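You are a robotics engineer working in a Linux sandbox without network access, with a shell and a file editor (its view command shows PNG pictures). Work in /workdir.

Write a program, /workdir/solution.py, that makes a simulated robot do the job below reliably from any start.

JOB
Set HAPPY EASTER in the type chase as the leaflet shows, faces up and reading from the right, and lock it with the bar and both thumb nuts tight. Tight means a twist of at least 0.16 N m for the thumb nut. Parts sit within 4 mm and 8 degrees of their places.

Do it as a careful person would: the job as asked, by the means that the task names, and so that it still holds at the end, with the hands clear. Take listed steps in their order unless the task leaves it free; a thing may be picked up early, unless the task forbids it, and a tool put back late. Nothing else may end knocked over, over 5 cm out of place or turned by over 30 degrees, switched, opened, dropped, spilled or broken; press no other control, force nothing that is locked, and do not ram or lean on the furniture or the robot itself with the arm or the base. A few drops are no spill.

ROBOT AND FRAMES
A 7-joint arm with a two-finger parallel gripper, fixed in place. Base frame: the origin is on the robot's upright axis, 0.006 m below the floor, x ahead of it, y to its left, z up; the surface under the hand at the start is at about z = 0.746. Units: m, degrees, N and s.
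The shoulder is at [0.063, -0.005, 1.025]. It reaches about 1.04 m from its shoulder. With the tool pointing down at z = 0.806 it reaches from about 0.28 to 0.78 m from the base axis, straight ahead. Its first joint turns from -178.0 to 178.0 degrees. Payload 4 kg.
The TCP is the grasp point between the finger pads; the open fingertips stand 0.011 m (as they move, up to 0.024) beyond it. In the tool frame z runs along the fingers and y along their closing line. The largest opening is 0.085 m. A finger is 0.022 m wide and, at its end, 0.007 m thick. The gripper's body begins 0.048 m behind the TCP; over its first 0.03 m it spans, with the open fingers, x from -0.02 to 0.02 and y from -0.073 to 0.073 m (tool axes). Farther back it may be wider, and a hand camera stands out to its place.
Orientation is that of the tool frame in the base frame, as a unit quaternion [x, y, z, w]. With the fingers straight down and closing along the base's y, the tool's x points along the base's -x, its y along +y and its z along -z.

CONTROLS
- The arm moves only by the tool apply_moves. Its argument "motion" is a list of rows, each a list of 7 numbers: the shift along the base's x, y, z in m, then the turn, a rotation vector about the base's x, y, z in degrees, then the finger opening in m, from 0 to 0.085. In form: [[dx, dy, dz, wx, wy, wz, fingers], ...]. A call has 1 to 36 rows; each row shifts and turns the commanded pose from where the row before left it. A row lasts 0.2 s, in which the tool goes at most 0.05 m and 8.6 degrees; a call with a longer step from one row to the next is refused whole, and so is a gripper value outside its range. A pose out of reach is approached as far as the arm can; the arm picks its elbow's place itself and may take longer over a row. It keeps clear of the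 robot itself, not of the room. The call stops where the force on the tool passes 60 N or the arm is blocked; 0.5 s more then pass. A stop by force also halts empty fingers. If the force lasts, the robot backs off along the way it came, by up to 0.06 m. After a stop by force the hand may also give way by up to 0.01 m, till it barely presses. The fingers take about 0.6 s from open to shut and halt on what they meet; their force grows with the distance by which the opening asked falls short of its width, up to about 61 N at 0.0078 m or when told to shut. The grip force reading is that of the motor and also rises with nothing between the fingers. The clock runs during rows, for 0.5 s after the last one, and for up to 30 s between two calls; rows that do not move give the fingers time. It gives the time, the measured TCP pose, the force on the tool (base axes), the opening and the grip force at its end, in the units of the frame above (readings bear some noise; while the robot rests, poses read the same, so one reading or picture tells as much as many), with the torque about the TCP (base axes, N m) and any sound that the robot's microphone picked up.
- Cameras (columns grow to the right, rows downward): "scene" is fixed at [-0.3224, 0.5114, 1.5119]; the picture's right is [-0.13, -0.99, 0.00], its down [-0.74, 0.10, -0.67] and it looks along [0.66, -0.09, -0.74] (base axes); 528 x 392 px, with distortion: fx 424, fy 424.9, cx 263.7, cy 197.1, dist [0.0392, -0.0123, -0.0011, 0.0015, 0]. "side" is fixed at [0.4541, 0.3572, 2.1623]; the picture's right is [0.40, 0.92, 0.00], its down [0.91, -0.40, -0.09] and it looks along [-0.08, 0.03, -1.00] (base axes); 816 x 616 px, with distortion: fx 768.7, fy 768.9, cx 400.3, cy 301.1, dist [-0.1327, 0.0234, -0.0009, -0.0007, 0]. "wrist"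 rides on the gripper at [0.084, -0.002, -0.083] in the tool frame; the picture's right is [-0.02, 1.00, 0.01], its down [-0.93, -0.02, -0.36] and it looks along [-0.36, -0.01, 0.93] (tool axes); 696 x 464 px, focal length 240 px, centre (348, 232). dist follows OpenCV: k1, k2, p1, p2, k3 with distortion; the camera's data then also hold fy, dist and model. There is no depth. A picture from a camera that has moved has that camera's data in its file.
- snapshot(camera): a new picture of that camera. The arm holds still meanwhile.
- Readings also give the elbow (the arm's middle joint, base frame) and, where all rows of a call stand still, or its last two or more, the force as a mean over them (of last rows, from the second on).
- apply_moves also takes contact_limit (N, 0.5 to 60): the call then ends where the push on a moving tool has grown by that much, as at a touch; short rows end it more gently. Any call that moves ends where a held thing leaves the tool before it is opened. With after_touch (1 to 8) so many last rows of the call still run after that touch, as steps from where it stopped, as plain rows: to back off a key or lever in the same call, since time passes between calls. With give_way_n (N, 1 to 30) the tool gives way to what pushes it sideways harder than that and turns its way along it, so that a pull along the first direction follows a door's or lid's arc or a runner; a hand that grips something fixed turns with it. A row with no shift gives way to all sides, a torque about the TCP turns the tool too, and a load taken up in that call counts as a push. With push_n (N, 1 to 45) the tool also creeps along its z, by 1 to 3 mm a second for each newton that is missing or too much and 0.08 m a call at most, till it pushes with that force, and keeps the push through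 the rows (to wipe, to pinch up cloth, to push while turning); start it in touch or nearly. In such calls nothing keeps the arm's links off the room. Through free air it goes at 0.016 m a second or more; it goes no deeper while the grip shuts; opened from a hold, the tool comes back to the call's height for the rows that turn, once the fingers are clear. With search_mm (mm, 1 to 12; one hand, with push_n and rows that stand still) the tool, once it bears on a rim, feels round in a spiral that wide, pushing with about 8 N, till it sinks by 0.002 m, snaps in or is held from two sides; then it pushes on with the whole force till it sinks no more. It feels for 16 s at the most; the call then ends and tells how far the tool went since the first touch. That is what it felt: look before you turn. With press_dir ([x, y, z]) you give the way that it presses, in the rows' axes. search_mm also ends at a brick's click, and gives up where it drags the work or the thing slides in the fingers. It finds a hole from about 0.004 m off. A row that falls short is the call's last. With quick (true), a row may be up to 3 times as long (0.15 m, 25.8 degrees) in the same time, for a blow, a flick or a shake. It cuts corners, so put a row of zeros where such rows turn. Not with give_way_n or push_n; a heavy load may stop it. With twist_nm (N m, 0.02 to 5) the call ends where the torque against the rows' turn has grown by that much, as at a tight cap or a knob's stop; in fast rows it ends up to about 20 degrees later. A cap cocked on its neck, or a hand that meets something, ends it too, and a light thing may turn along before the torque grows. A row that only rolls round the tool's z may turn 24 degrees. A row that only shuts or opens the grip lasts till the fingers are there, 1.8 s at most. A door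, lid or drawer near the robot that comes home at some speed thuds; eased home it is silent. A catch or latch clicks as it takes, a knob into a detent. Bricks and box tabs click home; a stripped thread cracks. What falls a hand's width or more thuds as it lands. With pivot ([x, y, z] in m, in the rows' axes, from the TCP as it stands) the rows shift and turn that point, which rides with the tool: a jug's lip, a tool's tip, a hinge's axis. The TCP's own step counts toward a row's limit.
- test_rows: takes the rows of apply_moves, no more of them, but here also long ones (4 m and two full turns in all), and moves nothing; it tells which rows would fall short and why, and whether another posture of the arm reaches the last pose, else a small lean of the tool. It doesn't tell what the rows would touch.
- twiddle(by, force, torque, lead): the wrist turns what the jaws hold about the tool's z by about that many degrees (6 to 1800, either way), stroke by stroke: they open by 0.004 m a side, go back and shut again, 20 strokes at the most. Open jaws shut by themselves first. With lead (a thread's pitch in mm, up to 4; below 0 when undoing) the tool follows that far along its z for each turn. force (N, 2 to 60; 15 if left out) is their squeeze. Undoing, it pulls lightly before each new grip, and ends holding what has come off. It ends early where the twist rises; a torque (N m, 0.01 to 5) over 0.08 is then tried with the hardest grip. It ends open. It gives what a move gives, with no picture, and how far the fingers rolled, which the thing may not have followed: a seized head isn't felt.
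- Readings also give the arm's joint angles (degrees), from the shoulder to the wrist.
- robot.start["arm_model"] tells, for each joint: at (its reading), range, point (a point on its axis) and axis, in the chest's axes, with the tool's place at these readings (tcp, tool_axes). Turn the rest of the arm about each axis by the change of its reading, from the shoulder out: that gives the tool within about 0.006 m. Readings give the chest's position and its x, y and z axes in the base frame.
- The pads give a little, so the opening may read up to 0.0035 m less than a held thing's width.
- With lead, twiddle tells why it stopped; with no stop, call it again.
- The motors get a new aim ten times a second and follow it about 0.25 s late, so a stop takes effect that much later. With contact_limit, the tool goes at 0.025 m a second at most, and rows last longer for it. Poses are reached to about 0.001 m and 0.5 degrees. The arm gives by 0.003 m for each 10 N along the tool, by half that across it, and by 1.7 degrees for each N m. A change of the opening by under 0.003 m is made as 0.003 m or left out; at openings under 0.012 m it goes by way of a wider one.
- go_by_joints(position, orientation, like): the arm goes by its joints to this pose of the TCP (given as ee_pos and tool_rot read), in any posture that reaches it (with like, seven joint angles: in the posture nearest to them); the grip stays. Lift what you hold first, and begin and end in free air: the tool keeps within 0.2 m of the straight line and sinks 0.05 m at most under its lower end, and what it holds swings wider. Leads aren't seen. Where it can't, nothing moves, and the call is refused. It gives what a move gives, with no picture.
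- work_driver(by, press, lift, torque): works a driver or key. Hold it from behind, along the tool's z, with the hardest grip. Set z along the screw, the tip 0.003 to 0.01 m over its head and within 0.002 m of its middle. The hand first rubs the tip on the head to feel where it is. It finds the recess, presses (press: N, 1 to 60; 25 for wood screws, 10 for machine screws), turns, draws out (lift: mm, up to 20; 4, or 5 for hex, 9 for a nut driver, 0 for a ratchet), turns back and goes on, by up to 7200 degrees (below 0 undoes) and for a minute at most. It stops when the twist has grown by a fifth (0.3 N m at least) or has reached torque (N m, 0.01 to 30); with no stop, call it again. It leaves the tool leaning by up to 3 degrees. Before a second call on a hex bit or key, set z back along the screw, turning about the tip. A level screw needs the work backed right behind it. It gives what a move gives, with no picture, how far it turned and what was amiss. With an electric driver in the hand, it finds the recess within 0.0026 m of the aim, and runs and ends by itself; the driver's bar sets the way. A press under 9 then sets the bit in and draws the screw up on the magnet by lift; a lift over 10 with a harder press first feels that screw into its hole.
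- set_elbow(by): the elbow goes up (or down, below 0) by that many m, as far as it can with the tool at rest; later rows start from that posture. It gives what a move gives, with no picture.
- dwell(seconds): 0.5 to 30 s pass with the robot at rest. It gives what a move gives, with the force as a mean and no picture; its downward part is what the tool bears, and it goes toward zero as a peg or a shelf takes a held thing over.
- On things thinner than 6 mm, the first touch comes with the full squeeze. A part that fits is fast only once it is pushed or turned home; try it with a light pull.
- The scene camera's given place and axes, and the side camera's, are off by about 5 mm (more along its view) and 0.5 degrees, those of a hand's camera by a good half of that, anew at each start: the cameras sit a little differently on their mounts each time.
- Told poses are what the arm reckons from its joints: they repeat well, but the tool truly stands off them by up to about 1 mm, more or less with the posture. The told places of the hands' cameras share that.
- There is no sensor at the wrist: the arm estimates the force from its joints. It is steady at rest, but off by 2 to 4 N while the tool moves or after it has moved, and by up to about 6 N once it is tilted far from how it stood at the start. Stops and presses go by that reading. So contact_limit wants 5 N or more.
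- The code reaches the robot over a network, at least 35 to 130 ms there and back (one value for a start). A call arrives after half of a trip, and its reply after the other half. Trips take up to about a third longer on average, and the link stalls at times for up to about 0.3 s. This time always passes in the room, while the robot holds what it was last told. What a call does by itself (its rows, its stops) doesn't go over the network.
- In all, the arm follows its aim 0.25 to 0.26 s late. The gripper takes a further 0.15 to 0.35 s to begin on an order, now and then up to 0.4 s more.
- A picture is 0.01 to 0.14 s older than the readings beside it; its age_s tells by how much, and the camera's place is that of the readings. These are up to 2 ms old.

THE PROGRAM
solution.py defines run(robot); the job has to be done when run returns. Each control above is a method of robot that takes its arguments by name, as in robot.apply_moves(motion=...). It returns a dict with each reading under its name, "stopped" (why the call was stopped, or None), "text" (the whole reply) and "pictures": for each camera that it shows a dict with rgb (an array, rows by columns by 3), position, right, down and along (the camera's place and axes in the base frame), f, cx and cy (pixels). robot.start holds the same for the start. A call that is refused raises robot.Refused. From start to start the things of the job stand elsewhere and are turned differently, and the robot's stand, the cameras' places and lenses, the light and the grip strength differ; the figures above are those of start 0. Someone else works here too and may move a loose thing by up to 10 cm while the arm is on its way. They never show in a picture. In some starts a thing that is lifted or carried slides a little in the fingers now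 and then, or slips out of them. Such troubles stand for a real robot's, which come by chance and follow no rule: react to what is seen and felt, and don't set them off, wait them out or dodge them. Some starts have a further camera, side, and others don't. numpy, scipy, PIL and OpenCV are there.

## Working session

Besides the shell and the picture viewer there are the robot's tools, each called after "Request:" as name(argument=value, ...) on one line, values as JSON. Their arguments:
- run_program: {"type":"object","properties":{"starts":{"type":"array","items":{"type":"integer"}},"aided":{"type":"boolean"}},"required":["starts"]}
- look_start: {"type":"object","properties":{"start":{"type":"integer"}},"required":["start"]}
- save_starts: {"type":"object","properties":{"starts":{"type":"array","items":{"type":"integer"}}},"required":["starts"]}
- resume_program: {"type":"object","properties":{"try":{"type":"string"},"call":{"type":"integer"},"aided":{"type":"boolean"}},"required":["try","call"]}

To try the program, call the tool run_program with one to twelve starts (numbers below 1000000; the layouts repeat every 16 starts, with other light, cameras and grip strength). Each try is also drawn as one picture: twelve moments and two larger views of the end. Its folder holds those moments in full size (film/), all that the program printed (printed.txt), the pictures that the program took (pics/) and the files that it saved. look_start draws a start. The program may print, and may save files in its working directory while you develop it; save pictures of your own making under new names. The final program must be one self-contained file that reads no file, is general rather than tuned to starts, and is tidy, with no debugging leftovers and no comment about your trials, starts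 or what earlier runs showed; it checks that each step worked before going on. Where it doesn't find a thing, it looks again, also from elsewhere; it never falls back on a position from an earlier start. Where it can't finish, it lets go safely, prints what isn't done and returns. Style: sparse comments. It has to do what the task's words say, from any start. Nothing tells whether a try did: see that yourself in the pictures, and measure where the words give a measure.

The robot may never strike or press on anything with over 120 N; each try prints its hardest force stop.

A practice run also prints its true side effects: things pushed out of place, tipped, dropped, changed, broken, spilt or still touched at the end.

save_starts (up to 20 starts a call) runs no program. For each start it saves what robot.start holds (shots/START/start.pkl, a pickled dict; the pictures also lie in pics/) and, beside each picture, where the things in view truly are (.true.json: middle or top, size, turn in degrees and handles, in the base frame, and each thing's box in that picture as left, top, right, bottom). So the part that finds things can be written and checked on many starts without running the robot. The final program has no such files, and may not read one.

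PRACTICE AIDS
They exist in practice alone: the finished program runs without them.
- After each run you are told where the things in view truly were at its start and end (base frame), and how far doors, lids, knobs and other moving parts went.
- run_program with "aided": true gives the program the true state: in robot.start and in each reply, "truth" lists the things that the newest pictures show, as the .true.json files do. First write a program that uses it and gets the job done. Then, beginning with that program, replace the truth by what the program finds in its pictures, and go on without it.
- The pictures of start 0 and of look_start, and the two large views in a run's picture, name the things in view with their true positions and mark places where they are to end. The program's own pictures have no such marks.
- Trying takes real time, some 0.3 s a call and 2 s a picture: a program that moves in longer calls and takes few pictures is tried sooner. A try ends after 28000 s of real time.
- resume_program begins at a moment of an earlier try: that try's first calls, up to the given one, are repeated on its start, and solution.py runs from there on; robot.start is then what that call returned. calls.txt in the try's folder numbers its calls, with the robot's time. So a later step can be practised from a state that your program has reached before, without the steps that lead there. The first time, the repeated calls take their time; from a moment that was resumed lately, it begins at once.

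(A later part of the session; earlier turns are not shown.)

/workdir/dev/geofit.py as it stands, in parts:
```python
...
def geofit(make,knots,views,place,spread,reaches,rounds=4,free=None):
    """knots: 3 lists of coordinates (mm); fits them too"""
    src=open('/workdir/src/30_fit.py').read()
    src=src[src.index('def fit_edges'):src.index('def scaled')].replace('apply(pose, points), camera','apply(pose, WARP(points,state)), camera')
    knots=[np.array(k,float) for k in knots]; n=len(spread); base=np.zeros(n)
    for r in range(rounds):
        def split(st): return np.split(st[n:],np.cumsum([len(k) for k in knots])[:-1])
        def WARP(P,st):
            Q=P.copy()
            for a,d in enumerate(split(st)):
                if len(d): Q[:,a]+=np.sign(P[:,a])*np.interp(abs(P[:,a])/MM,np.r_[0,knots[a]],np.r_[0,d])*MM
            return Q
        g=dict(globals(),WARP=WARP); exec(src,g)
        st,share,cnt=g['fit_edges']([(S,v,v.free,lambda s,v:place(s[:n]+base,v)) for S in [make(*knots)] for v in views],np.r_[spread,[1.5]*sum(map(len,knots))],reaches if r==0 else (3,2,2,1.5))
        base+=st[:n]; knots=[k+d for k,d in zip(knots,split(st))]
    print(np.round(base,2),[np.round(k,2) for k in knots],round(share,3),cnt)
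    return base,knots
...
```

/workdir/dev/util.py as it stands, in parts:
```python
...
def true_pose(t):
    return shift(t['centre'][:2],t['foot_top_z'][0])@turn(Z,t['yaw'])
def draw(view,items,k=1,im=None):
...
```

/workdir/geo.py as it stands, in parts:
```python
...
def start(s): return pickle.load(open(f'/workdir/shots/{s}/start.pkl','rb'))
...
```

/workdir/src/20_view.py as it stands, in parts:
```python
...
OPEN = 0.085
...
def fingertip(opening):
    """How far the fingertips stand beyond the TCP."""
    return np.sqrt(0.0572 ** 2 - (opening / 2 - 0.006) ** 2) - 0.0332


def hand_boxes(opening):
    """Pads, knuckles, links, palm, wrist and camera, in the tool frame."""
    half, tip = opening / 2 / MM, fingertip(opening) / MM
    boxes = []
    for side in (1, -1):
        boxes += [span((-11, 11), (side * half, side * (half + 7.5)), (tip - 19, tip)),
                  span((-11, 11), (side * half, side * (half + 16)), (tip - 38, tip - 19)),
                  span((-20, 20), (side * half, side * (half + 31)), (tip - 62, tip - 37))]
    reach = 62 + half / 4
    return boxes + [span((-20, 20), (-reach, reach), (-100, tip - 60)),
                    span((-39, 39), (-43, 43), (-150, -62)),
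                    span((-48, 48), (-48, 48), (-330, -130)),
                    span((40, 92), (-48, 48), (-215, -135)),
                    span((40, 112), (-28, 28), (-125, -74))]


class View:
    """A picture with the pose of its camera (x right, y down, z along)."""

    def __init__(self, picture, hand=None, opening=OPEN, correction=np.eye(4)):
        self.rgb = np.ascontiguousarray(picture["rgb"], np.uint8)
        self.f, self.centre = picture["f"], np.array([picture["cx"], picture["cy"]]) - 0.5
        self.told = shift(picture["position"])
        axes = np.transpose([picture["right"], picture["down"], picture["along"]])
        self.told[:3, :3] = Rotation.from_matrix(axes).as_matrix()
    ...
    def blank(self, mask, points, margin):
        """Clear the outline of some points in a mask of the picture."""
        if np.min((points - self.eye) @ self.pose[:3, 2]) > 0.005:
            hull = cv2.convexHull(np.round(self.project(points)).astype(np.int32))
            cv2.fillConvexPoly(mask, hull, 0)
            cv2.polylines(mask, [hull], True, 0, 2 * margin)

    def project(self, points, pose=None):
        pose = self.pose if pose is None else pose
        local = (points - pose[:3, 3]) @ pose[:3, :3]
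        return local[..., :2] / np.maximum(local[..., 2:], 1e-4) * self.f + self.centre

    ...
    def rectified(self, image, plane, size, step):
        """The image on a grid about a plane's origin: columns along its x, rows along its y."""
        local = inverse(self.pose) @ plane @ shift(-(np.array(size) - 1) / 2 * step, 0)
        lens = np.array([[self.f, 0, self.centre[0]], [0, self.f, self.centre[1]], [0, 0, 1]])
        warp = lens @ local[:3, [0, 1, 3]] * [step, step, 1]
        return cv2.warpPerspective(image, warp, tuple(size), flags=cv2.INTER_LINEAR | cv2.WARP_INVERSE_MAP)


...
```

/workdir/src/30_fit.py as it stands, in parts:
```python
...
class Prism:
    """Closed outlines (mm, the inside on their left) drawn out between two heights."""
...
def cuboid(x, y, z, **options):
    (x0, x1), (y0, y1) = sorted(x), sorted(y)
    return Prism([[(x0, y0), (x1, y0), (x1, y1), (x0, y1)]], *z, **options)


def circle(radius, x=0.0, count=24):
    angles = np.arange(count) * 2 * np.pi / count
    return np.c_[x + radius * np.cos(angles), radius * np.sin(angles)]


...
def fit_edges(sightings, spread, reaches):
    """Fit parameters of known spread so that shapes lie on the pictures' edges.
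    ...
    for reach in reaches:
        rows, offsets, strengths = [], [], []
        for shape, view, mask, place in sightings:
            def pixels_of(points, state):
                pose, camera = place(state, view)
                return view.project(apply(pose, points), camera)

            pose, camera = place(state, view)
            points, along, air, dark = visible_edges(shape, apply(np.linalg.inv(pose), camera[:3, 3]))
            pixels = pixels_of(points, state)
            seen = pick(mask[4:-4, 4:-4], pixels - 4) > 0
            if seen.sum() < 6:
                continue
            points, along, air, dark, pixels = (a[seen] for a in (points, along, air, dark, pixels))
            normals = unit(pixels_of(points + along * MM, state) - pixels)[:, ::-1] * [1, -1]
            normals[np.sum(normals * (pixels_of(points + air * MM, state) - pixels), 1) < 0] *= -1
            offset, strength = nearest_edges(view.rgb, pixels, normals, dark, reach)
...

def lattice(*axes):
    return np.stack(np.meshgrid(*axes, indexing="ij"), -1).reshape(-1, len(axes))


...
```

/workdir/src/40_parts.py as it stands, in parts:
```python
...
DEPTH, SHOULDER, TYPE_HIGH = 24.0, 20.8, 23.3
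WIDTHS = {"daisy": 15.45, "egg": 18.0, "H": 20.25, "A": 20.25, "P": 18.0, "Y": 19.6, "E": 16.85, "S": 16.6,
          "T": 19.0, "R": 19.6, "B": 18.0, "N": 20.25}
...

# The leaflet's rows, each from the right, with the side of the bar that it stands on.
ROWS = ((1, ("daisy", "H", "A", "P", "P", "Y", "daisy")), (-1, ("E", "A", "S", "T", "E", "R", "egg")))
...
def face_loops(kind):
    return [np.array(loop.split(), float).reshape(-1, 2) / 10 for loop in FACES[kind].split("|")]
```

```bash
cd /workdir && cat > src/10_core.py <<'E'
"""Set HAPPY EASTER in the type chase and lock it with the bar and both thumb nuts."""
import functools
import itertools

import cv2
import numpy as np
from scipy import ndimage
from scipy.spatial.transform import Rotation

MM = 0.001
X, Y, Z = np.eye(3)


class Mishap(Exception):
    """A step did not work."""


# ---------------------------------------------------------------- poses: 4 x 4, single or stacked

def unit(v):
    return v / (np.linalg.norm(v, axis=-1, keepdims=True) + 1e-12)


def dot(a, b):
    return np.sum(a * b, -1)


def wrap(angle):
    return (angle + 180) % 360 - 180


def bearing(v):
    return np.degrees(np.arctan2(v[..., 1], v[..., 0]))


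def angle_between(a, b):
    return np.degrees(np.arccos(np.clip(dot(unit(a), unit(b)), -1, 1)))


def vector(*components):
    return np.stack(np.broadcast_arrays(*components), -1).astype(float)


def shift(*v):
    v = np.asarray(v[0]) if len(v) == 1 else vector(*v)
    T = np.zeros(v.shape[:-1] + (4, 4)) + np.eye(4)
    T[..., :3, 3] = v
    return T


def turn(axis, degrees=1.0):
    v = np.asarray(axis, float) * np.asarray(degrees)[..., None]
    T = shift(v * 0)
    T[..., :3, :3] = Rotation.from_rotvec(v.reshape(-1, 3), degrees=True).as_matrix().reshape(v.shape + (3,))
    return T


def scaled(scale):
    return np.diag([scale, scale, scale, 1.0])


def origin(T):
    return T[..., :3, 3]


def inverse(T):
    return np.linalg.inv(T)


def apply(T, points):
    moved = np.asarray(points) @ np.swapaxes(T[..., :3, :3], -1, -2)
    return moved + (origin(T) if np.ndim(points) == 1 else T[..., None, :3, 3])


def rotation_vector(a, b):
    """The turn from pose a to pose b, about the base's axes, in degrees."""
    return Rotation.from_matrix(b[..., :3, :3] @ np.swapaxes(a[..., :3, :3], -1, -2)).as_rotvec(degrees=True)


def nudged(T, step):
    """T shifted by step[:3] (mm) and turned in place by step[3:6] (degrees), in base axes."""
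    out = shift(origin(T) + np.asarray(step[:3]) * MM)
    out[:3, :3] = cv2.Rodrigues(np.radians(step[3:6]))[0] @ T[:3, :3]
    return out


def distance(a, b):
    return np.linalg.norm(origin(a) - origin(b), axis=-1)


def swing(a, b):
    return np.linalg.norm(rotation_vector(a, b), axis=-1)


def raised(T, height):
    return shift(0, 0, height) @ T


def lattice(*axes):
    return np.stack(np.meshgrid(*axes, indexing="ij"), -1).reshape(-1, len(axes))


def around(reach, step):
    return np.arange(-reach, reach + step / 2, step)


def span(x, y, z):
    """A box as its lowest and highest corner, from three ranges in mm."""
    return np.sort(np.transpose([x, y, z]), axis=0) * MM


def corners(box):
    return lattice(*box.T)


def surface(box, step):
    points = lattice(*(np.linspace(a, b, 2 + int((b - a) / step)) for a, b in box.T))
    return points[np.any((points == box[0]) | (points == box[1]), 1)]
E
python3 - <<'E'
import re
s=open('/workdir/src/20_view.py').read()
a=s.index('def hand_boxes'); b=s.index('class View')
s=s[:a]+'''def hand_boxes(opening):
    """The fingers in eight boxes, then palm, wrist and camera, in the tool frame."""
    half, tip = opening / 2 / MM, fingertip(opening) / MM
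    finger = ((11, 7.5, -8, 0), (11, 11, -22, -8), (11, 16, -38, -22), (20, 31, -62, -37))
    reach = 62 + half / 4
    return [*(span((-x, x), (side * half, side * (half + y)), (tip + back, tip + front))
              for x, y, back, front in finger for side in (1, -1)),
            span((-20, 20), (-reach, reach), (-100, tip - 60)),
            span((-39, 39), (-43, 43), (-150, -62)),
            span((-46, 46), (-46, 46), (-350, -130)),
            span((40, 92), (-48, 48), (-215, -135)),
            span((40, 112), (-28, 28), (-125, -74))]


def hand_points(opening, room=2 * MM):
    """Points all over the hand, with some room round the pads and more round the rest."""
    boxes = hand_boxes(opening)
    pads = [surface(box + np.outer([-1, 1], [room, room, 0]), 4 * MM) for box in boxes[:6]]
    rest = [surface(box + [[-5 * MM], [5 * MM]], 12 * MM if box[1, 2] > -0.1 else 20 * MM) for box in boxes[6:]]
    return np.vstack(pads + rest)


'''+s[b:]
s=s.replace('shift(-(np.array(size) - 1) / 2 * step, 0)','shift(*(1 - np.array(size)) / 2 * step, 0)')
open('/workdir/src/20_view.py','w').write(s)
s=open('/workdir/src/30_fit.py').read()
s=s[:s.index('\n\ndef lattice')].replace('np.linalg.inv(','inverse(')
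open('/workdir/src/30_fit.py','w').write(s)
s=open('/workdir/src/40_parts.py').read()
a=s.index('BAR = ('); b=s.index("# The leaflet's rows")
s=s[:a]+'''SIZES = {"chase": (230.4, 95.2, 23.0), "bar": (222.0, 24.0, 12.0), "nut": (22.6, 22.6, 20.0),
         **{kind: (width, DEPTH, TYPE_HIGH) for kind, width in WIDTHS.items()}}
STUD_X, STUD_TOP, BAR_TOP, NUT_NECK = 100.0, 23.0, 12.0, 9.5
WALL_X, WALL_Y, WALL_TOP = 64.8, 37.3, 9.0
PLATE, BOARD = 4.0, 8.0

'''+s[b:]
s+='''

@functools.lru_cache(None)
def shape_of(kind):
    """A part's prisms. Its origin is in the middle of its foot; the chase's is on top of its plate."""
    x, y, z = np.array(SIZES[kind]) / [2, 2, 1]
    if kind == "chase":
        half = np.array([(WALL_X, WALL_Y), (WALL_X, 12.7), (76.5, 12.7), (76.5, 46.6)])
        wall = np.vstack([half, half[::-1] * [-1, 1]])
        return [cuboid((-x, x), (-y, y), (-0.2, 0), step=4),
                *(Prism([wall * side], 0, WALL_TOP, dark=True, step=3) for side in (1, -1))]
    if kind == "bar":
        holes = [circle(3.8, side * STUD_X, 12)[::-1] for side in (1, -1)]
        return [Prism([[(-x, -y), (x, -y), (x, y), (-x, y)], *holes], 0, z, step=3)]
    if kind == "nut":
        return [Prism([circle(x), circle(3.25, 0, 12)[::-1]], NUT_NECK, z), Prism([circle(7)], 0, NUT_NECK)]
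    return [cuboid((-x, x), (-y, y), (0, SHOULDER)), Prism(face_loops(kind), SHOULDER, z, dark=True)]


class Part:
    def __init__(self, kind, pose, scale):
        self.kind, self.pose, self.scale = kind, pose, scale
        self.shape = shape_of(kind)
        self.size = np.array(SIZES[kind]) * MM * scale
        self.box = self.size * [[-0.5, -0.5, 0], [0.5, 0.5, 1]]
        self.share = 0.0

    @property
    def centre(self):
        return apply(self.pose, self.box.mean(0))

    @property
    def tilt(self):
        return angle_between(self.pose[:3, 2], Z)

    def outline(self):
        return apply(self.pose, corners(self.box))

    def at(self, pose):
        return Part(self.kind, pose, self.scale)

    def fitted(self, views, spread, reaches, hidden_by=()):
        """This part moved onto its edges; spread gives the doubt in its shift (mm) and turn (degrees)."""
        def place(state, view):
            return nudged(self.pose, state) @ scaled(self.scale), view.pose

        sightings = [(self.shape, view, view.without(hidden_by, self), place) for view in views]
        state, share, count = fit_edges(sightings, spread, reaches)
        part = self.at(nudged(self.pose, state))
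        part.share = share * min(1, count / 25)
        return part
'''
open('/workdir/src/40_parts.py','w').write(s)
s=open('/workdir/src/20_view.py').read()
s=s.replace('''    def project(self, points, pose=None):''','''    def without(self, parts, behind):
        """The picture's free area, less the parts that may hide another one."""
        mask = self.free.copy()
        depth = np.linalg.norm(behind.centre - self.eye) + behind.size[0] - behind.size[1]
        for part in parts:
            if np.linalg.norm(part.centre - self.eye) < depth + 0.01 and part.outline()[:, 2].max() > behind.centre[2] - 0.004:
                self.blank(mask, part.outline(), 1)
        return mask

    def project(self, points, pose=None):''')
open('/workdir/src/20_view.py','w').write(s)
E
cat > src/50_arm.py <<'E'


# ---------------------------------------------------------------- the arm

ROOT = np.array([0.06, 0.0, 1.025])
UPPER_ARM, FOREARM, HAND_LENGTH = 0.4208, 0.3143, 0.3095
DOWN = turn(X, 180)


def posture(poses):
    """With the elbow on top: the wrist's distance from the shoulder, and the last three joint angles."""
    arm = origin(poses) - HAND_LENGTH * poses[..., :3, 2] - ROOT
    stretch = np.linalg.norm(arm, axis=-1, keepdims=True)
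    side = unit(np.cross(Z, arm))
    out = (UPPER_ARM ** 2 - FOREARM ** 2 + stretch ** 2) / (2 * stretch)
    elbow = unit(arm) * out + np.cross(unit(arm), side) * np.sqrt(np.maximum(UPPER_ARM ** 2 - out ** 2, 0))
    hinge = np.cross(arm - elbow, poses[..., :3, 2])
    roll = bearing(vector(-dot(hinge, poses[..., :3, 1]), dot(hinge, poses[..., :3, 0])))
    return stretch[..., 0], angle_between(hinge, side), angle_between(arm - elbow, poses[..., :3, 2]), roll


def reachable(poses):
    stretch, swivel, bend, roll = posture(poses)
    return (stretch > 0.262) & (stretch < 0.718) & (swivel < 85) & (bend > 8) & (bend < 108) & (abs(roll) < 168)


def from_stance(stance):
    """A hand pose from azimuth, radius and height, its twist, and its lean outward and to the left."""
    azimuth, radius, z, twist, outward, left = np.moveaxis(np.asarray(stance, float), -1, 0)
    return (shift(*ROOT[:2], z) @ turn(Z, azimuth) @ shift(radius, 0, 0) @ turn(vector(left, -outward, 0))
            @ turn(Z, twist) @ DOWN)


def to_stance(pose):
    azimuth = bearing(origin(pose) - ROOT)
    local = turn(Z, -azimuth) @ shift(*-ROOT[:2], 0) @ pose
    lean = unit(local[..., :2, 2]) * angle_between(local[..., :3, 2], -Z)[..., None]
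    twist = bearing((turn(vector(-lean[..., 1], lean[..., 0], 0)) @ local)[..., :3, 0])
    roll = posture(pose)[3]
    return vector(azimuth, local[..., 0, 3], local[..., 2, 3], roll + wrap(twist - roll), lean[..., 0], lean[..., 1])


def effort(a, b):
    """About how many rows it takes from one stance to another."""
    change = b - a
    way = np.linalg.norm(change[..., :3] * vector(np.radians(np.maximum(a, b)[..., 1]), 1, 1), axis=-1)
    spin = np.hypot(change[..., 0] + change[..., 3], np.linalg.norm(change[..., 4:], axis=-1))
    return np.maximum(way / 0.045, spin / 8)


def straight(a, b, step=0.045):
    count = 1 + int(max(distance(a, b) / step, swing(a, b) / 8.3))
    change = np.r_[(origin(b) - origin(a)) / MM, rotation_vector(a, b)]
    return [nudged(a, change * (i + 1) / count) for i in range(count)]


class Arm:
    def __init__(self, robot):
        self.robot, self.opening, self.correction = robot, OPEN, np.eye(4)
        self.note(robot.start)
        self.mount = inverse(self.pose) @ View(robot.start["pictures"]["wrist"]).told

    def note(self, reply):
        self.pose = shift(reply["ee_pos"])
        self.pose[:3, :3] = Rotation.from_quat(reply["tool_rot"]).as_matrix()
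        self.stance, roll = to_stance(self.pose), reply["joint angles"][6]
        self.stance[3] = roll + wrap(self.stance[3] - roll)
        self.width, self.force = reply["width"], np.array(reply["force"])
        return reply

    def follow(self, poses, rest=0, **options):
        """Go through some poses; returns why the arm stopped early, if it did."""
        poses = np.array([self.pose, *(p for a, b in zip([self.pose, *poses], poses) for p in straight(a, b, 0.049))])
        steps = np.c_[np.diff(origin(poses), axis=0), rotation_vector(poses[:-1], poses[1:])].tolist()
        rows = [step + [self.opening] for step in steps + [[0.0] * 6] * rest]
        for first in range(0, len(rows), 36):
            reply = self.note(self.robot.apply_moves(motion=rows[first:first + 36], **options))
            if reply["stopped"]:
                return reply["stopped"]
        return None

    def go(self, poses, rest=1, **options):
        stopped = self.follow(poses, rest, **options)
        if stopped or distance(self.pose, poses[-1]) > 4 * MM or swing(self.pose, poses[-1]) > 3:
            raise Mishap(stopped or "the arm fell short of a pose")

    def glide(self, pose, step=0.015, **options):
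        self.go(straight(self.pose, pose, step), **options)

    def trim(self, pose):
        """Work off what is left of the way to a pose."""
        for _ in range(4):
            if distance(self.pose, pose) < 0.25 * MM and swing(self.pose, pose) < 0.25:
                break
            self.glide(pose)

    def feel(self, pose, step=3 * MM, limit=7):
        """Go slowly towards a pose; returns whether something was touched on the way."""
        return self.follow(straight(self.pose, pose, step), contact_limit=limit) is not None

    def fingers(self, opening):
        self.opening = float(np.clip(opening, 0, OPEN))
        self.follow([self.pose], rest=2)

    def look(self):
        picture = self.robot.snapshot(camera="wrist")["pictures"]["wrist"]
        return View(picture, self.pose, self.width, self.correction)
E
cat > dev/tail_log.py <<'E'


# ================= dev only: recording
import pickle as _pickle, time as _time, traceback as _tb
np.set_printoptions(precision=2, suppress=True, linewidth=200)
_LOG = open("log.txt", "w", buffering=1) if "_REPLAY" not in globals() else None
_CALLS = []
def log(*a):
    print(f"[{len(_CALLS) - 1}]", *[round(float(x), 3) if isinstance(x, (float, np.floating)) else x for x in a], file=_LOG)
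def show(T):
    return "(%.1f %.1f %.1f yaw %.1f tilt %.1f)" % (*origin(T) / MM, bearing(T[:3, 0]), angle_between(T[:3, 2], Z))
class _Recorder:
    def __init__(self, robot):
        self._r, self.start, self.Refused = robot, robot.start, robot.Refused
        self._keep("start", {}, robot.start)
    def _keep(self, name, kw, reply):
        r = dict(reply)
        r["pictures"] = {c: {k: v for k, v in p.items() if k != "rgb"} for c, p in (r.get("pictures") or {}).items()}
        _CALLS.append((name, kw, r))
        if r.get("stopped") or name not in ("apply_moves", "snapshot", "start") or any(w in r["text"] for w in ("sound", "heard", "reach", "short")):
            log("  ", name, {k: v for k, v in kw.items() if k != "motion"}, r["text"].split("time_s")[0].strip()[:400].replace("\n", " | "), r.get("force"), r.get("sound", ""))
    def __getattr__(self, name):
        def call(**kw):
            reply = getattr(self._r, name)(**kw)
            self._keep(name, kw, reply)
            return reply
        return call
def _recorded(body):
    def run(robot):
        t0 = _time.time()
        try:
            body(_Recorder(robot))
        except Exception:
            log(_tb.format_exc()); print("CRASH", _tb.format_exc()[-300:])
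        finally:
            log("real", _time.time() - t0, "cpu", _time.process_time())
            if _LOG: _pickle.dump(_CALLS, open("calls.pkl", "wb"))
    return run
E
cat > build.sh <<'E'
#!/bin/bash
# usage: build.sh [dev tails...]
cd /workdir; cat src/*.py > solution.py
for t in "$@"; do cat dev/tail_$t.py >> solution.py; done
python3 -m py_compile solution.py && wc -l solution.py
E
chmod +x build.sh
sed -i "s/return shift(t\['centre'\]\[:2\],t\['foot_top_z'\]\[0\])/return shift(*t['centre'][:2],t['foot_top_z'][0])/" dev/util.py
cat > dev/tail_exp1.py <<'E'

def _exp(robot):
    arm = Arm(robot)
    T = robot.start["truth"]
    def tp(t): return shift(*t["centre"][:2], t["foot_top_z"][0]) @ turn(Z, t["yaw"])
    def kind_of(n): return n.split()[1].upper() if "letter" in n else n.split()[0] if "ornament" in n else n.split()[1]
    def travel(pose, rest=2):
        a, b = arm.stance, to_stance(pose)
        arm.go(from_stance(np.linspace(a, b, 2 + int(effort(a, b)))[1:]), rest)
    c = [t for t in T if "chase" in t["name"]][0]
    chase = Part("chase", tp(c) @ shift(0, 0, .004), 1.0); table = c["foot_top_z"][0]
    V = []
    for twist, tilt, h, back in ((-150, 0, .16, .05), (-120, 30, .2, .0), (-70, 0, .14, .08), (0, -15, .15, .12), (0, 0, .3, .05), (70, 0, .14, .08), (110, 30, .2, 0), (150, 0, .16, .09)):
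        R = turn(Z, twist) @ DOWN @ turn(Y, tilt)
        eye = origin(chase.pose) + apply(turn(Z, twist), [back, 0, h])
        travel(shift(eye - apply(R, origin(arm.mount))) @ R); V.append(arm.look())
    def place(s, v): return nudged(chase.pose, s) @ scaled(1 + s[6] / 100), v.told @ nudged(np.eye(4), s[7:])
    s, share, n = fit_edges([(chase.shape, v, v.free, place) for v in V], [2, 2, 2, .1, .1, 1, 3, 3, 3, 3, .3, .3, .3], (14, 10, 8, 6, 4, 3, 2, 2, 1.5))
    log("cal", s, share)
    arm.correction = nudged(np.eye(4), s[7:]); k = 1 + s[6] / 100
    chase = Part("chase", nudged(chase.pose, s), k); u = k * MM
    log(robot.test_rows(motion=[[0, 0, .01, 0, 0, 0, .085], [.5, 0, 0, 0, 0, 0, .085]]))
    # fingertips on the plate
    arm.fingers(.024)
    H = chase.pose @ shift(0, 0, fingertip(.024)) @ DOWN
    travel(raised(H, .04)); arm.glide(raised(H, .003))
    for z in (2, 1, 0, -1, -2, -3):
        arm.follow([raised(H, z * MM)], 2); log("tip", z, show(inverse(H @ DOWN) @ arm.pose), arm.force)
        if arm.force[2] > 8: break
    arm.glide(raised(H, .06))
    placed = []
    def pick_up(part, grip):
        arm.opening = part.size[1] + .02
        travel(raised(part.pose @ grip, .06)); v1 = arm.look()
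        travel(raised(part.pose @ grip, .022)); v2 = arm.look()
        new = part.fitted([v1, v2], [2, 2, 1, 0, 0, 0 if part.kind == "nut" else 2], (6, 4, 3, 2, 1.5)); log("pick", part.kind, show(inverse(part.pose) @ new.pose), new.share)
        arm.trim(raised(new.pose @ grip, .02))
        arm.glide(new.pose @ grip, .005); arm.trim(new.pose @ grip)
        arm.fingers(part.size[1] - .009); log(" width", arm.width, arm.force)
        held = inverse(arm.pose) @ new.pose
        arm.glide(raised(arm.pose, .05)); v = arm.look()
        got = new.at(arm.pose @ held).fitted([v], [1, 1, .5, 2, 2, 1], (4, 3, 2, 1.5)); log(" in hand", show(inverse(arm.pose @ held) @ got.pose), got.share)
        return got, inverse(arm.pose) @ got.pose
    def hover(part, held, seat, h):
        nonlocal chase
        arm.trim(chase.pose @ shift(0, 0, h) @ seat @ inverse(held)); v = arm.look()
        got = part.at(arm.pose @ held).fitted([v], [1, 1, .5, 2, 2, 1], (3, 2, 1.5))
        new = chase.fitted([v], [3, 3, .5, 0, 0, 1], (4, 3, 2, 1.5), placed + [got])
        log(" hover", "held", show(inverse(arm.pose @ held) @ got.pose), got.share, "chase", show(inverse(chase.pose) @ new.pose), new.share)
        chase = new
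        return inverse(arm.pose) @ got.pose
    def leave(part, seat):
        nonlocal chase
        arm.fingers(part.size[1] + .008); arm.glide(raised(arm.pose, .05)); v = arm.look()
        new = chase.fitted([v], [3, 3, .5, 0, 0, 1], (4, 3, 2, 1.5), placed + [part.at(chase.pose @ seat)])
        got = part.at(new.pose @ seat).fitted([v], [2, 2, .3, 0, 0, 2], (4, 3, 2, 1.5))
        log(" left: chase", show(inverse(chase.pose) @ new.pose), "part", show(inverse(new.pose @ seat) @ got.pose), got.share)
        chase = new; placed.append(got)
    def easiest(part, grips, seat):
        return min(grips, key=lambda g: max(abs(posture(p @ g)[3]) for p in (part.pose, chase.pose @ seat)))
    bar = Part("bar", tp([t for t in T if "bar" in t["name"]][0]), k); seat = np.eye(4)
    grip = easiest(bar, [shift(0, 0, .003 + fingertip(.024)) @ turn(Z, a) @ DOWN for a in (0, 180)], seat)
    bar, held = pick_up(bar, grip)
    travel(raised(chase.pose @ inverse(held), .045))
    held = hover(bar, held, seat, .028); held = hover(bar, held, seat, .026)
    arm.trim(raised(chase.pose @ inverse(held), .0255))
    log(" feel", arm.feel(raised(chase.pose @ inverse(held), -.001)), show(inverse(chase.pose) @ arm.pose @ held), arm.force)
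    leave(bar, seat)
    left = [t for t in T if "block" in t["name"]]; edge = WALL_X
    for i, kind in enumerate(ROWS[0][1][:3]):
        t = [t for t in left if kind_of(t["name"]) == kind][-1]; left.remove(t)
        part = Part(kind, tp(t), k); w = WIDTHS[kind]
        seat = shift((edge - w / 2) * u, (WALL_Y + 12) / 2 * u, 0); edge -= w
        grip = easiest(part, [shift(w / 2 * u - .0125, 0, .0145 + fingertip(.024)) @ turn(Z, a) @ DOWN for a in (0, 180)], seat)
        part, held = pick_up(part, grip)
        entry = shift(-.003, 0, 0) @ seat
        travel(raised(chase.pose @ entry @ inverse(held), .045))
        held = hover(part, held, entry, .027); held = hover(part, held, entry, .0145)
        arm.trim(raised(chase.pose @ entry @ inverse(held), .014))
        log(" feel", arm.feel(raised(chase.pose @ entry @ inverse(held), .0007)), show(inverse(chase.pose @ seat) @ arm.pose @ held), arm.force)
        for x in (-1, 0, .5, 1):
            arm.follow([chase.pose @ shift(x * MM, 0, .0007) @ seat @ inverse(held)], 1); log(" slide", x, show(inverse(chase.pose @ seat) @ arm.pose @ held), arm.force @ chase.pose[:3, :3])
        leave(part, seat)
    nut = Part("nut", shift(.4162, -.3438, .745), k); seat = shift(STUD_X * u, 0, BAR_TOP * u)
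    grip = easiest(nut, [shift(0, 0, .0095 + fingertip(.0226)) @ turn(Z, a) @ DOWN for a in (-10, 170)], seat)
    nut, held = pick_up(nut, grip)
    travel(raised(chase.pose @ seat @ inverse(held), .035))
    held = hover(nut, held, seat, .015)
    arm.trim(raised(chase.pose @ seat @ inverse(held), .0135))
    log(" feel", arm.feel(raised(chase.pose @ seat @ inverse(held), .004), .001, 5), show(inverse(chase.pose @ seat) @ arm.pose @ held), arm.force)
    arm.look()
    for by in (360, 720):
        arm.note(robot.twiddle(by=by, lead=1.0, torque=.25)); log(" tw", show(inverse(chase.pose @ seat) @ arm.pose @ held), arm.width); v = arm.look()
        got = nut.at(arm.pose @ held).fitted([v], [.3, .3, 3, 0, 0, 0], (5, 3, 2, 1.5)); log(" nut", show(inverse(chase.pose @ seat) @ got.pose), got.share)
run = _recorded(_exp)
E
./build.sh log exp1 && python3 - <<'E'
import sys; sys.path.insert(0,'/workdir')
from dev.util import *
L=pickle.load(open('runs/005_start2/log.pkl','rb'))
for r,c in L[:10]:
    H=shift(r['ee_pos']); H[:3,:3]=Rotation.from_quat(r['tool_rot']).as_matrix()
    print(r['joint angles'][4:],np.array(posture(H)),to_stance(H),abs(from_stance(to_stance(H))-H).max()<1e-6)
E
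```

```text
721 solution.py
[-23.6, 43.6, -131.6] [   0.474     0.3835   40.3887 -152.3853] [   2.4986    0.4656    0.8061 -152.8424    0.063     0.2483] True
[-1.0, 53.5, -118.8] [   0.5032   19.9027   56.0731 -137.6502] [   2.7576    0.4448    0.8135 -113.1833   -8.0103  -18.4559] True
[-8.3, 52.4, -48.1] [  0.4914  14.8154  53.3312 -42.3897] [  0.629    0.4372   0.8207 -60.6925  -7.4626  13.1107] True
[3.8, 34.6, -53.2] [  0.4206   0.0867  34.5638 -49.9899] [  4.7033   0.4098   0.8066 -49.8813  -0.1544  -0.0493] True
[-5.2, -16.3, -9.5] [   0.2447  155.5002   17.9794 -170.42  ] [ 1.3657  0.3776  0.83   -9.655  28.2897 -4.7075] True
[-4.9, 62.1, -4.1] [  0.4905   3.8075  62.0236 -12.9687] [ 1.2195  0.4135  0.9114 -8.4581 -6.8693 -3.6755] True
[5.7, 37.4, 31.7] [ 0.4354 12.0438 37.9955 25.4901] [-2.78    0.4165  0.8013 40.6665 -1.6708 -7.5763] True
[27.4, 40.9, 46.9] [ 0.4478 33.0976 42.929  41.6161] [  1.0421   0.4454   0.8163  82.5158   3.7033 -21.6162] True
[16.7, 61.2, 121.2] [  0.5412  15.6257  61.0607 147.4334] [ -2.1215   0.4727   0.8051 129.2513 -10.7656  15.6037] True
[33.4, 30.2, 96.1] [  0.4212   4.9059  25.8816 122.0246] [  0.1894   0.4537   0.8014 127.7586   7.5982  -1.9527] True
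```

Request:
run_program(starts=[2], aided=true)

```text
start 2: the program ran to its end; ended at 33 s after 27 calls; force stops 0; side effects: none; picture: runs/006_start2/film.png
truly, at the start (base frame, m): type chase middle [0.498, 0.004, 0.751], turned 133.0 degrees; daisy ornament block middle [0.593, 0.315, 0.756], turned 142.0 degrees; letter h block middle [0.59, -0.217, 0.749], turned 136.0 degrees; letter a block middle [0.328, 0.276, 0.749], turned -66.0 degrees; letter p block middle [0.345, 0.375, 0.749], turned 81.0 degrees; letter p block middle [0.274, -0.257, 0.749], turned 95.0 degrees; letter y block middle [0.424, -0.291, 0.756], turned -116.0 degrees; daisy ornament block middle [0.325, -0.196, 0.749], turned 112.0 degrees; letter e block middle [0.585, 0.214, 0.756], turned -75.0 degrees; letter a block middle [0.517, 0.187, 0.756], turned -117.0 degrees; letter s block middle [0.457, 0.186, 0.756], turned -65.0 degrees; letter t block middle [0.278, -0.184, 0.749], turned -118.0 degrees; letter e block middle [0.558, 0.316, 0.756], turned -8.0 degrees; letter r block middle [0.592, -0.162, 0.749], turned -53.0 degrees; egg ornament block middle [0.658, 0.223, 0.749], turned 105.0 degrees; lock bar middle [0.504, -0.317, 0.751], turned -75.0 degrees
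truly, at the end (base frame, m): type chase middle [0.498, 0.004, 0.751], turned 133.0 degrees; daisy ornament block middle [0.593, 0.315, 0.756], turned 142.0 degrees; letter h block middle [0.59, -0.217, 0.749], turned 136.0 degrees; letter a block middle [0.328, 0.276, 0.749], turned -66.0 degrees; letter p block middle [0.345, 0.375, 0.749], turned 81.0 degrees; letter p block middle [0.274, -0.257, 0.749], turned 95.0 degrees; letter y block middle [0.424, -0.291, 0.756], turned -116.0 degrees; daisy ornament block middle [0.325, -0.196, 0.749], turned 112.0 degrees; letter e block middle [0.585, 0.214, 0.756], turned -75.0 degrees; letter a block middle [0.517, 0.187, 0.756], turned -117.0 degrees; letter s block middle [0.457, 0.186, 0.756], turned -65.0 degrees; letter t block middle [0.278, -0.184, 0.749], turned -118.0 degrees; letter e block middle [0.558, 0.316, 0.756], turned -8.0 degrees; letter r block middle [0.592, -0.162, 0.749], turned -53.0 degrees; egg ornament block middle [0.658, 0.223, 0.749], turned 105.0 degrees; lock bar middle [0.504, -0.317, 0.751], turned -75.0 degrees
CRASH 
  File "solution.py", line 569, in glide
    self.go(straight(self.pose, pose, step), **options)
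    ~~~~~~~^^^^^^^^^^^^^^^^^^^^^^^^^^^^^^^^^^^^^^^^^^^^
  File "solution.py", line 566, in go
    raise Mishap(stopped or "the arm fell short of a pose")
<run_path>.Mishap: the arm fell short of a pose
```

```bash
cd /workdir && grep -v '^    \|^  File' runs/006_start2/log.txt | cut -c1-700; python3 -c "
import pickle
C=pickle.load(open('runs/006_start2/calls.pkl','rb'))
for c in C[-3:]: print(c[1],c[2]['text'][:330])"
```

```text
[16] cal [-0.19 -0.35  1.09 -0.07 -0.01  0.18  0.72 -1.26  3.87 -0.94 -0.2  -0.12 -0.08] 0.786
[17]    test_rows {} would fall short: row 2 (row 2: joint 4 at its end (1 is at the shoulder); short by 0.201 m and 0.0 degrees; no clear posture reaches the last pose from here) None 
[17] {'stopped': None, 'text': 'would fall short: row 2 (row 2: joint 4 at its end (1 is at the shoulder); short by 0.201 m and 0.0 degrees; no clear posture reaches the last pose from here)', 'would fall short': 'row 2 (row 2: joint 4 at its end (1 is at the shoulder); short by 0.201 m and 0.0 degrees; no clear posture reaches the last pose from here)', 'truth': [{'name': 'type chase', 'centre': [0.498, 0.004, 0.751], 'size': [0.233, 0.096, 0.027], 'yaw': 133.0, 'tilt': 0, 'foot_top_z': [0.737, 0.764]}, {'name': 'daisy ornament block', 'centre': [0.593, 0.315, 0.756], 'size': [0.016, 0.024, 0.023], 'yaw': 142.0, 'tilt': 0, 'foot_top_z': [0.745, 0.768]}, {'name': 'letter h block', 'centre': 
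[21] tip 2 (0.2 0.1 2.7 yaw -0.1 tilt 179.8) [-0.6  0.9 -0.7]
[22] tip 1 (0.4 -0.4 0.5 yaw -0.1 tilt 179.7) [-0.1  1.1  0.2]
[23] tip 0 (-0.6 0.3 0.9 yaw -0.1 tilt 179.8) [0.  0.7 0.9]
[24] tip -1 (0.0 -0.4 -0.4 yaw 0.4 tilt 179.8) [-1.3 -0.5  3.6]
[25] tip -2 (-0.1 -0.4 -0.4 yaw -0.1 tilt 179.9) [-0.6 -0.3  6.1]
[26] tip -3 (0.0 -0.6 -0.3 yaw -0.1 tilt 179.9) [-1.9 -0.3 12.7]
[27] Traceback (most recent call last):
<run_path>.Mishap: the arm fell short of a pose

[27] real 19.42 cpu 0.665
{'motion': [[-0.00029820217809878313, -0.000320380392712212, -0.0016245836844591688, 0.09562619584772582, -0.20626272829862122, -0.40477755104220386, 0.024], [0.0, 0.0, 0.0, 0.0, 0.0, 0.0, 0.024], [0.0, 0.0, 0.0, 0.0, 0.0, 0.0, 0.024]]} time_s: 29.9
ee_pos: [0.4982, 0.0039, 0.7654]
tool_rot: [0.398, 0.917, -0.001, 0.0]
force: [-0.6, -0.3, 6.1]
mean force: [-0.51, -0.33, 6.18]
wrist_torque: [-0.19, -0.18, -0.05]
width: 0.0245
gripper_force: 0.7
joint angles: [-29.2, 52.0, -47.3, 106.5, 52.8, 46.7, 86.5]
elbow: [0.3431, -0.167, 1.287]
joints allow a turn about th
{'motion': [[-0.0003982021780987721, -0.00022038039271221176, -0.0026245836844591697, 0.03596792758688452, -0.05526414010170642, 0.10689673375413984, 0.024], [0.0, 0.0, 0.0, 0.0, 0.0, 0.0, 0.024], [0.0, 0.0, 0.0, 0.0, 0.0, 0.0, 0.024]]} time_s: 31.0
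ee_pos: [0.4982, 0.0041, 0.7655]
tool_rot: [0.398, 0.917, -0.001, 0.001]
force: [-1.9, -0.3, 12.7]
mean force: [-1.91, -0.3, 12.1]
wrist_torque: [-0.13, 0.12, 0.0]
width: 0.0245
gripper_force: 1.0
joint angles: [-29.1, 51.9, -47.1, 106.6, 53.0, 46.5, 86.2]
elbow: [0.3429, -0.1662, 1.288]
joints allow a turn about th
{'motion': [[-7.964043561975442e-05, -8.407607854244228e-05, 0.012055083263108224, 0.016301899461438632, 0.009986621125811482, 0.021367406172421687, 0.024], [-7.964043561975442e-05, -8.407607854244228e-05, 0.012055083263108113, 0.016301899461438604, 0.009986621125811435, 0.021367406172419164, 0.024], [-7.964043561975442e-05, -8.407607854244272e-05, 0.012055083263108224, 0.016301899461438642, 0.009986621125811486, 0.021367406172429042, 0.024], [-7.964043561975442e-05, -8.407607854244272e-05, 0.012055083263108113, 0.01630189946143865, 0.009986621125811465, 0.021367406172425656, 0.024], [-7.964043561975442e-05, -8.407607854244228e-05, 0.012055083263108224, 0.016301899461438632, 0.009986621125811468, 0.021367406172414012, 0.024], [0.0, 0.0, 0.0, 0.0, 0.0, 0.0, 0.024]]} time_s: 32.8
ee_pos: [0.4961, 0.0034, 0.8205]
tool_rot: [0.398, 0.917, 0.0, 0.002]
force: [-1.5, 0.8, -1.7]
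wrist_torque: [-0.22, -0.23, -0.1]
width: 0.0245
gripper_force: 0.1
joint angles: [-32.4, 46.6, -52.3, 105.2, 46.7, 52.4, 91.0]
elbow: [0.3108, -0.1681, 1.3182]
joints allow a turn about the tool's z of: [360.0, -100.0]
ch
```

```bash
cd /workdir && cat > dev/tail_exp2.py <<'E'

def _exp(robot):
    arm = Arm(robot)
    a, b = arm.stance, np.array([0, .45, .86, -120, 0, 0.])
    arm.go(from_stance(np.linspace(a, b, 2 + int(effort(a, b)))[1:]), 2)
    aim = origin(from_stance(b)).copy()
    def series(name, steps, rest=1, **kw):
        nonlocal aim
        out = []
        for d in steps:
            arm.note(robot.apply_moves(motion=[[*(np.array(d) * MM), 0, 0, 0, OPEN]] + [[0] * 6 + [OPEN]] * rest, **kw)); aim += np.array(d) * MM
            out.append(np.r_[(origin(arm.pose) - aim) / MM, rotation_vector(from_stance(b), arm.pose)[2]])
        log(name, "\n", np.round(out, 1).T)
    series("down 2", [(0, 0, -2)] * 10)
    series("alt 5", [(0, 0, 5), (0, 0, -5)] * 5)
    series("y .2", [(0, .2, 0)] * 8 + [(0, -.2, 0)] * 6)
    series("x .2", [(.2, 0, 0)] * 8 + [(-.2, 0, 0)] * 6)
    series("still", [(0, 0, 0)] * 4)
    series("down 2 contact", [(0, 0, -2)] * 8, 0, contact_limit=7)
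    series("alt 20", [(0, 0, 20), (0, 0, -20)] * 4, 3)
run = _recorded(_exp)
E
./build.sh log exp2
```

```text
647 solution.py
```

Request:
run_program(starts=[2], aided=true)

```text
start 2: the program ran to its end; ended at 69 s after 69 calls; force stops 0; side effects: none; picture: runs/007_start2/film.png
truly, at the start (base frame, m): type chase middle [0.498, 0.004, 0.751], turned 133.0 degrees; daisy ornament block middle [0.593, 0.315, 0.756], turned 142.0 degrees; letter h block middle [0.59, -0.217, 0.749], turned 136.0 degrees; letter a block middle [0.328, 0.276, 0.749], turned -66.0 degrees; letter p block middle [0.345, 0.375, 0.749], turned 81.0 degrees; letter p block middle [0.274, -0.257, 0.749], turned 95.0 degrees; letter y block middle [0.424, -0.291, 0.756], turned -116.0 degrees; daisy ornament block middle [0.325, -0.196, 0.749], turned 112.0 degrees; letter e block middle [0.585, 0.214, 0.756], turned -75.0 degrees; letter a block middle [0.517, 0.187, 0.756], turned -117.0 degrees; letter s block middle [0.457, 0.186, 0.756], turned -65.0 degrees; letter t block middle [0.278, -0.184, 0.749], turned -118.0 degrees; letter e block middle [0.558, 0.316, 0.756], turned -8.0 degrees; letter r block middle [0.592, -0.162, 0.749], turned -53.0 degrees; egg ornament block middle [0.658, 0.223, 0.749], turned 105.0 degrees; lock bar middle [0.504, -0.317, 0.751], turned -75.0 degrees
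truly, at the end (base frame, m): type chase middle [0.498, 0.004, 0.751], turned 133.0 degrees; daisy ornament block middle [0.593, 0.315, 0.756], turned 142.0 degrees; letter h block middle [0.59, -0.217, 0.749], turned 136.0 degrees; letter a block middle [0.328, 0.276, 0.749], turned -66.0 degrees; letter p block middle [0.345, 0.375, 0.749], turned 81.0 degrees; letter p block middle [0.274, -0.257, 0.749], turned 95.0 degrees; letter y block middle [0.424, -0.291, 0.756], turned -116.0 degrees; daisy ornament block middle [0.325, -0.196, 0.749], turned 112.0 degrees; letter e block middle [0.585, 0.214, 0.756], turned -75.0 degrees; letter a block middle [0.517, 0.187, 0.756], turned -117.0 degrees; letter s block middle [0.457, 0.186, 0.756], turned -65.0 degrees; letter t block middle [0.278, -0.184, 0.749], turned -118.0 degrees; letter e block middle [0.558, 0.316, 0.756], turned -8.0 degrees; letter r block middle [0.592, -0.162, 0.749], turned -53.0 degrees; egg ornament block middle [0.658, 0.223, 0.749], turned 105.0 degrees; lock bar middle [0.504, -0.317, 0.751], turned -75.0 degrees
```

```bash
cd /workdir && cat $(ls -d runs/*_start2 | tail -1)/log.txt
```

```text
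[11] down 2 
 [[ 0.1  0.  -0.2  0.1  0.2 -0.1  0.  -0.1 -0.1 -0.1]
 [ 0.1  0.2  0.2  0.3  0.2  0.1  0.2  0.1  0.3  0.1]
 [ 0.  -0.1  0.2 -0.1  0.3 -0.1  0.1  0.   0.   0. ]
 [ 0.   0.   0.   0.   0.   0.  -0.1 -0.1 -0.1 -0.1]]
[21] alt 5 
 [[ 0.   0.3  0.1 -0.1  0.1  0.2  0.2  0.  -0.1 -0.2]
 [ 0.3 -0.  -0.   0.  -0.   0.1  0.1  0.2  0.2 -0. ]
 [ 0.2  0.   0.5  0.1  0.6  0.   0.6  0.3  0.9  0. ]
 [ 0.  -0.1  0.  -0.2  0.  -0.1  0.  -0.1  0.  -0.2]]
[35] y .2 
 [[ 0.  -0.1 -0.6 -0.6 -0.6 -0.6 -0.6 -0.2 -0.1 -0.1 -0.1  0.2  0.1  0.2]
 [-0.2 -0.4  0.4  0.2 -0.1 -0.3 -0.4 -0.3  0.3  0.5  0.7 -0.1  0.1  0.3]
 [ 0.3  0.2  0.2  0.2  0.2  0.2  0.2  0.2  0.2  0.2  0.2  0.2  0.2  0.2]
 [-0.1 -0.1  0.   0.   0.   0.   0.   0.   0.  -0.2 -0.2 -0.2  0.   0. ]]
[49] x .2 
 [[-0.1 -0.3 -0.4 -0.7  0.2  0.  -0.2 -0.4 -0.2  0.   0.2  0.4 -0.3 -0.1]
 [ 0.3  0.3  0.3  0.3  0.5  0.5  0.5  0.6  0.5  0.5  0.5  0.6  0.1  0.1]
 [ 0.2  0.2  0.2  0.2  0.3  0.4  0.4  0.4  0.4  0.4  0.4  0.4  0.2  0.2]
 [ 0.  -0.1  0.   0.   0.   0.  -0.1  0.   0.   0.   0.   0.   0.   0. ]]
[53] still 
 [[-0.1 -0.1 -0.1 -0.1]
 [ 0.1  0.1  0.1  0.1]
 [ 0.2  0.2  0.2  0.2]
 [-0.1  0.   0.  -0.2]]
[61] down 2 contact 
 [[-0.3 -0.4  0.1 -0.1 -0.1 -0.4  0.   0.3]
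 [ 0.1  0.3  0.3  0.2  0.3  0.3  0.2 -0. ]
 [ 0.   0.  -0.4  0.6  0.  -0.4  0.6  0.1]
 [ 0.   0.   0.   0.   0.   0.   0.   0. ]]
[69] alt 20 
 [[ 0.  -0.3 -0.2  0.1  0.  -0.1 -0.4 -0.3]
 [ 0.4  0.4  0.1  0.1  0.2  0.1 -0.2 -0. ]
 [ 0.3  0.   0.6  0.1  0.4 -0.1  0.6  0.3]
 [ 0.   0.   0.   0.  -0.1 -0.1  0.  -0.2]]
[69] real 35.223 cpu 0.469
```

```bash
cd /workdir
python3 - <<'E'
s=open('/workdir/src/50_arm.py').read()
s=s[:s.index('def straight')]+'''def gap(a, b):
    return np.r_[(origin(b) - origin(a)) / MM, rotation_vector(a, b)]


def straight(a, b, step=0.049):
    count = 1 + int(max(distance(a, b) / step, swing(a, b) / 8.4))
    return [nudged(a, gap(a, b) * (i + 1) / count) for i in range(count)]


class Arm:
    def __init__(self, robot):
        self.robot, self.opening, self.correction = robot, OPEN, np.eye(4)
        self.note(robot.start, afresh=True)
        self.mount = inverse(self.pose) @ View(robot.start["pictures"]["wrist"]).told

    def note(self, reply, afresh=False):
        self.pose = shift(reply["ee_pos"])
        self.pose[:3, :3] = Rotation.from_quat(reply["tool_rot"]).as_matrix()
        self.stance, roll = to_stance(self.pose), reply["joint angles"][6]
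        self.stance[3] = roll + wrap(self.stance[3] - roll)
        self.width, self.force = reply["width"], np.array(reply["force"])
        if afresh or reply["stopped"]:
            self.aim, self.readings = self.pose, 0
        return reply

    def follow(self, poses, rest=0, **options):
        """Go through some poses; returns why the arm stopped early, if it did."""
        poses = np.array([self.aim, *(p for a, b in zip([self.aim, *poses], poses) for p in straight(a, b))])
        steps = np.c_[np.diff(origin(poses), axis=0), rotation_vector(poses[:-1], poses[1:])].round(6).tolist()
        rows = [step + [self.opening] for step in steps + [[0.0] * 6] * rest]
        self.aim = poses[-1]
        for first in range(0, len(rows), 36):
            reply = self.note(self.robot.apply_moves(motion=rows[first:first + 36], **options))
            if reply["stopped"]:
                return reply["stopped"]
            if "out of reach" in reply["text"]:
                self.note(reply, afresh=True)
                return "a pose is out of reach"
        return None

    def go(self, poses, rest=1, **options):
        """A move through free air. Where such moves end tells where the commanded pose lies."""
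        stopped = self.follow(poses, rest, **options)
        if stopped:
            raise Mishap(stopped)
        self.readings = 1 if distance(self.aim, self.pose) > 2 * MM or swing(self.aim, self.pose) > 1.5 else self.readings + 1
        self.aim = nudged(self.aim, gap(self.aim, self.pose) / min(self.readings, 4))
        if distance(self.pose, poses[-1]) > 10 * MM or swing(self.pose, poses[-1]) > 5:
            raise Mishap("the arm fell short of a pose")

    def glide(self, pose, step=0.015, **options):
        self.go(straight(self.aim, pose, step), **options)

    def feel(self, pose, step=3 * MM, limit=7):
        """Go slowly towards a pose; returns whether something was touched on the way."""
        return self.follow(straight(self.aim, pose, step), contact_limit=limit) is not None

    def fingers(self, opening):
        self.opening = float(np.clip(opening, 0, OPEN))
        self.follow([self.aim], rest=2)

    def look(self):
        picture = self.robot.snapshot(camera="wrist")["pictures"]["wrist"]
        return View(picture, self.pose, self.width, self.correction)
'''
open('/workdir/src/50_arm.py','w').write(s)
s=open('/workdir/dev/tail_exp1.py').read()
s=s[:s.index('    log(robot.test_rows')]+s[s.index('    placed = []'):]
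s=s.replace('; arm.trim(new.pose @ grip)','').replace('arm.trim(','arm.glide(')
open('/workdir/dev/tail_exp1.py','w').write(s)
E
./build.sh log exp1
```

```text
719 solution.py
```

Request:
run_program(starts=[2], aided=true)

```text
start 2: the program ran to its end; ended at 229 s after 123 calls; force stops 0; side effects: the hand isn't clear of ty bar; picture: runs/008_start2/film.png
truly, at the start (base frame, m): type chase middle [0.498, 0.004, 0.751], turned 133.0 degrees; daisy ornament block middle [0.593, 0.315, 0.756], turned 142.0 degrees; letter h block middle [0.59, -0.217, 0.749], turned 136.0 degrees; letter a block middle [0.328, 0.276, 0.749], turned -66.0 degrees; letter p block middle [0.345, 0.375, 0.749], turned 81.0 degrees; letter p block middle [0.274, -0.257, 0.749], turned 95.0 degrees; letter y block middle [0.424, -0.291, 0.756], turned -116.0 degrees; daisy ornament block middle [0.325, -0.196, 0.749], turned 112.0 degrees; letter e block middle [0.585, 0.214, 0.756], turned -75.0 degrees; letter a block middle [0.517, 0.187, 0.756], turned -117.0 degrees; letter s block middle [0.457, 0.186, 0.756], turned -65.0 degrees; letter t block middle [0.278, -0.184, 0.749], turned -118.0 degrees; letter e block middle [0.558, 0.316, 0.756], turned -8.0 degrees; letter r block middle [0.592, -0.162, 0.749], turned -53.0 degrees; egg ornament block middle [0.658, 0.223, 0.749], turned 105.0 degrees; lock bar middle [0.504, -0.317, 0.751], turned -75.0 degrees
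truly, at the end (base frame, m): type chase middle [0.497, 0.005, 0.751], turned 133.0 degrees; daisy ornament block middle [0.593, 0.315, 0.756], turned 142.0 degrees; letter h block middle [0.452, 0.016, 0.754], turned 133.0 degrees; letter a block middle [0.328, 0.276, 0.749], turned -66.0 degrees; letter p block middle [0.345, 0.375, 0.749], turned 81.0 degrees; letter p block middle [0.274, -0.257, 0.749], turned 95.0 degrees; letter y block middle [0.424, -0.291, 0.756], turned -116.0 degrees; daisy ornament block middle [0.44, 0.029, 0.754], turned 133.0 degrees; letter e block middle [0.585, 0.214, 0.756], turned -75.0 degrees; letter a block middle [0.466, 0.001, 0.754], turned 133.0 degrees; letter s block middle [0.457, 0.186, 0.756], turned -65.0 degrees; letter t block middle [0.278, -0.184, 0.749], turned -118.0 degrees; letter e block middle [0.558, 0.316, 0.756], turned -8.0 degrees; letter r block middle [0.592, -0.162, 0.749], turned -53.0 degrees; egg ornament block middle [0.658, 0.223, 0.749], turned 105.0 degrees; lock bar middle [0.497, 0.005, 0.748], turned 133.0 degrees
```

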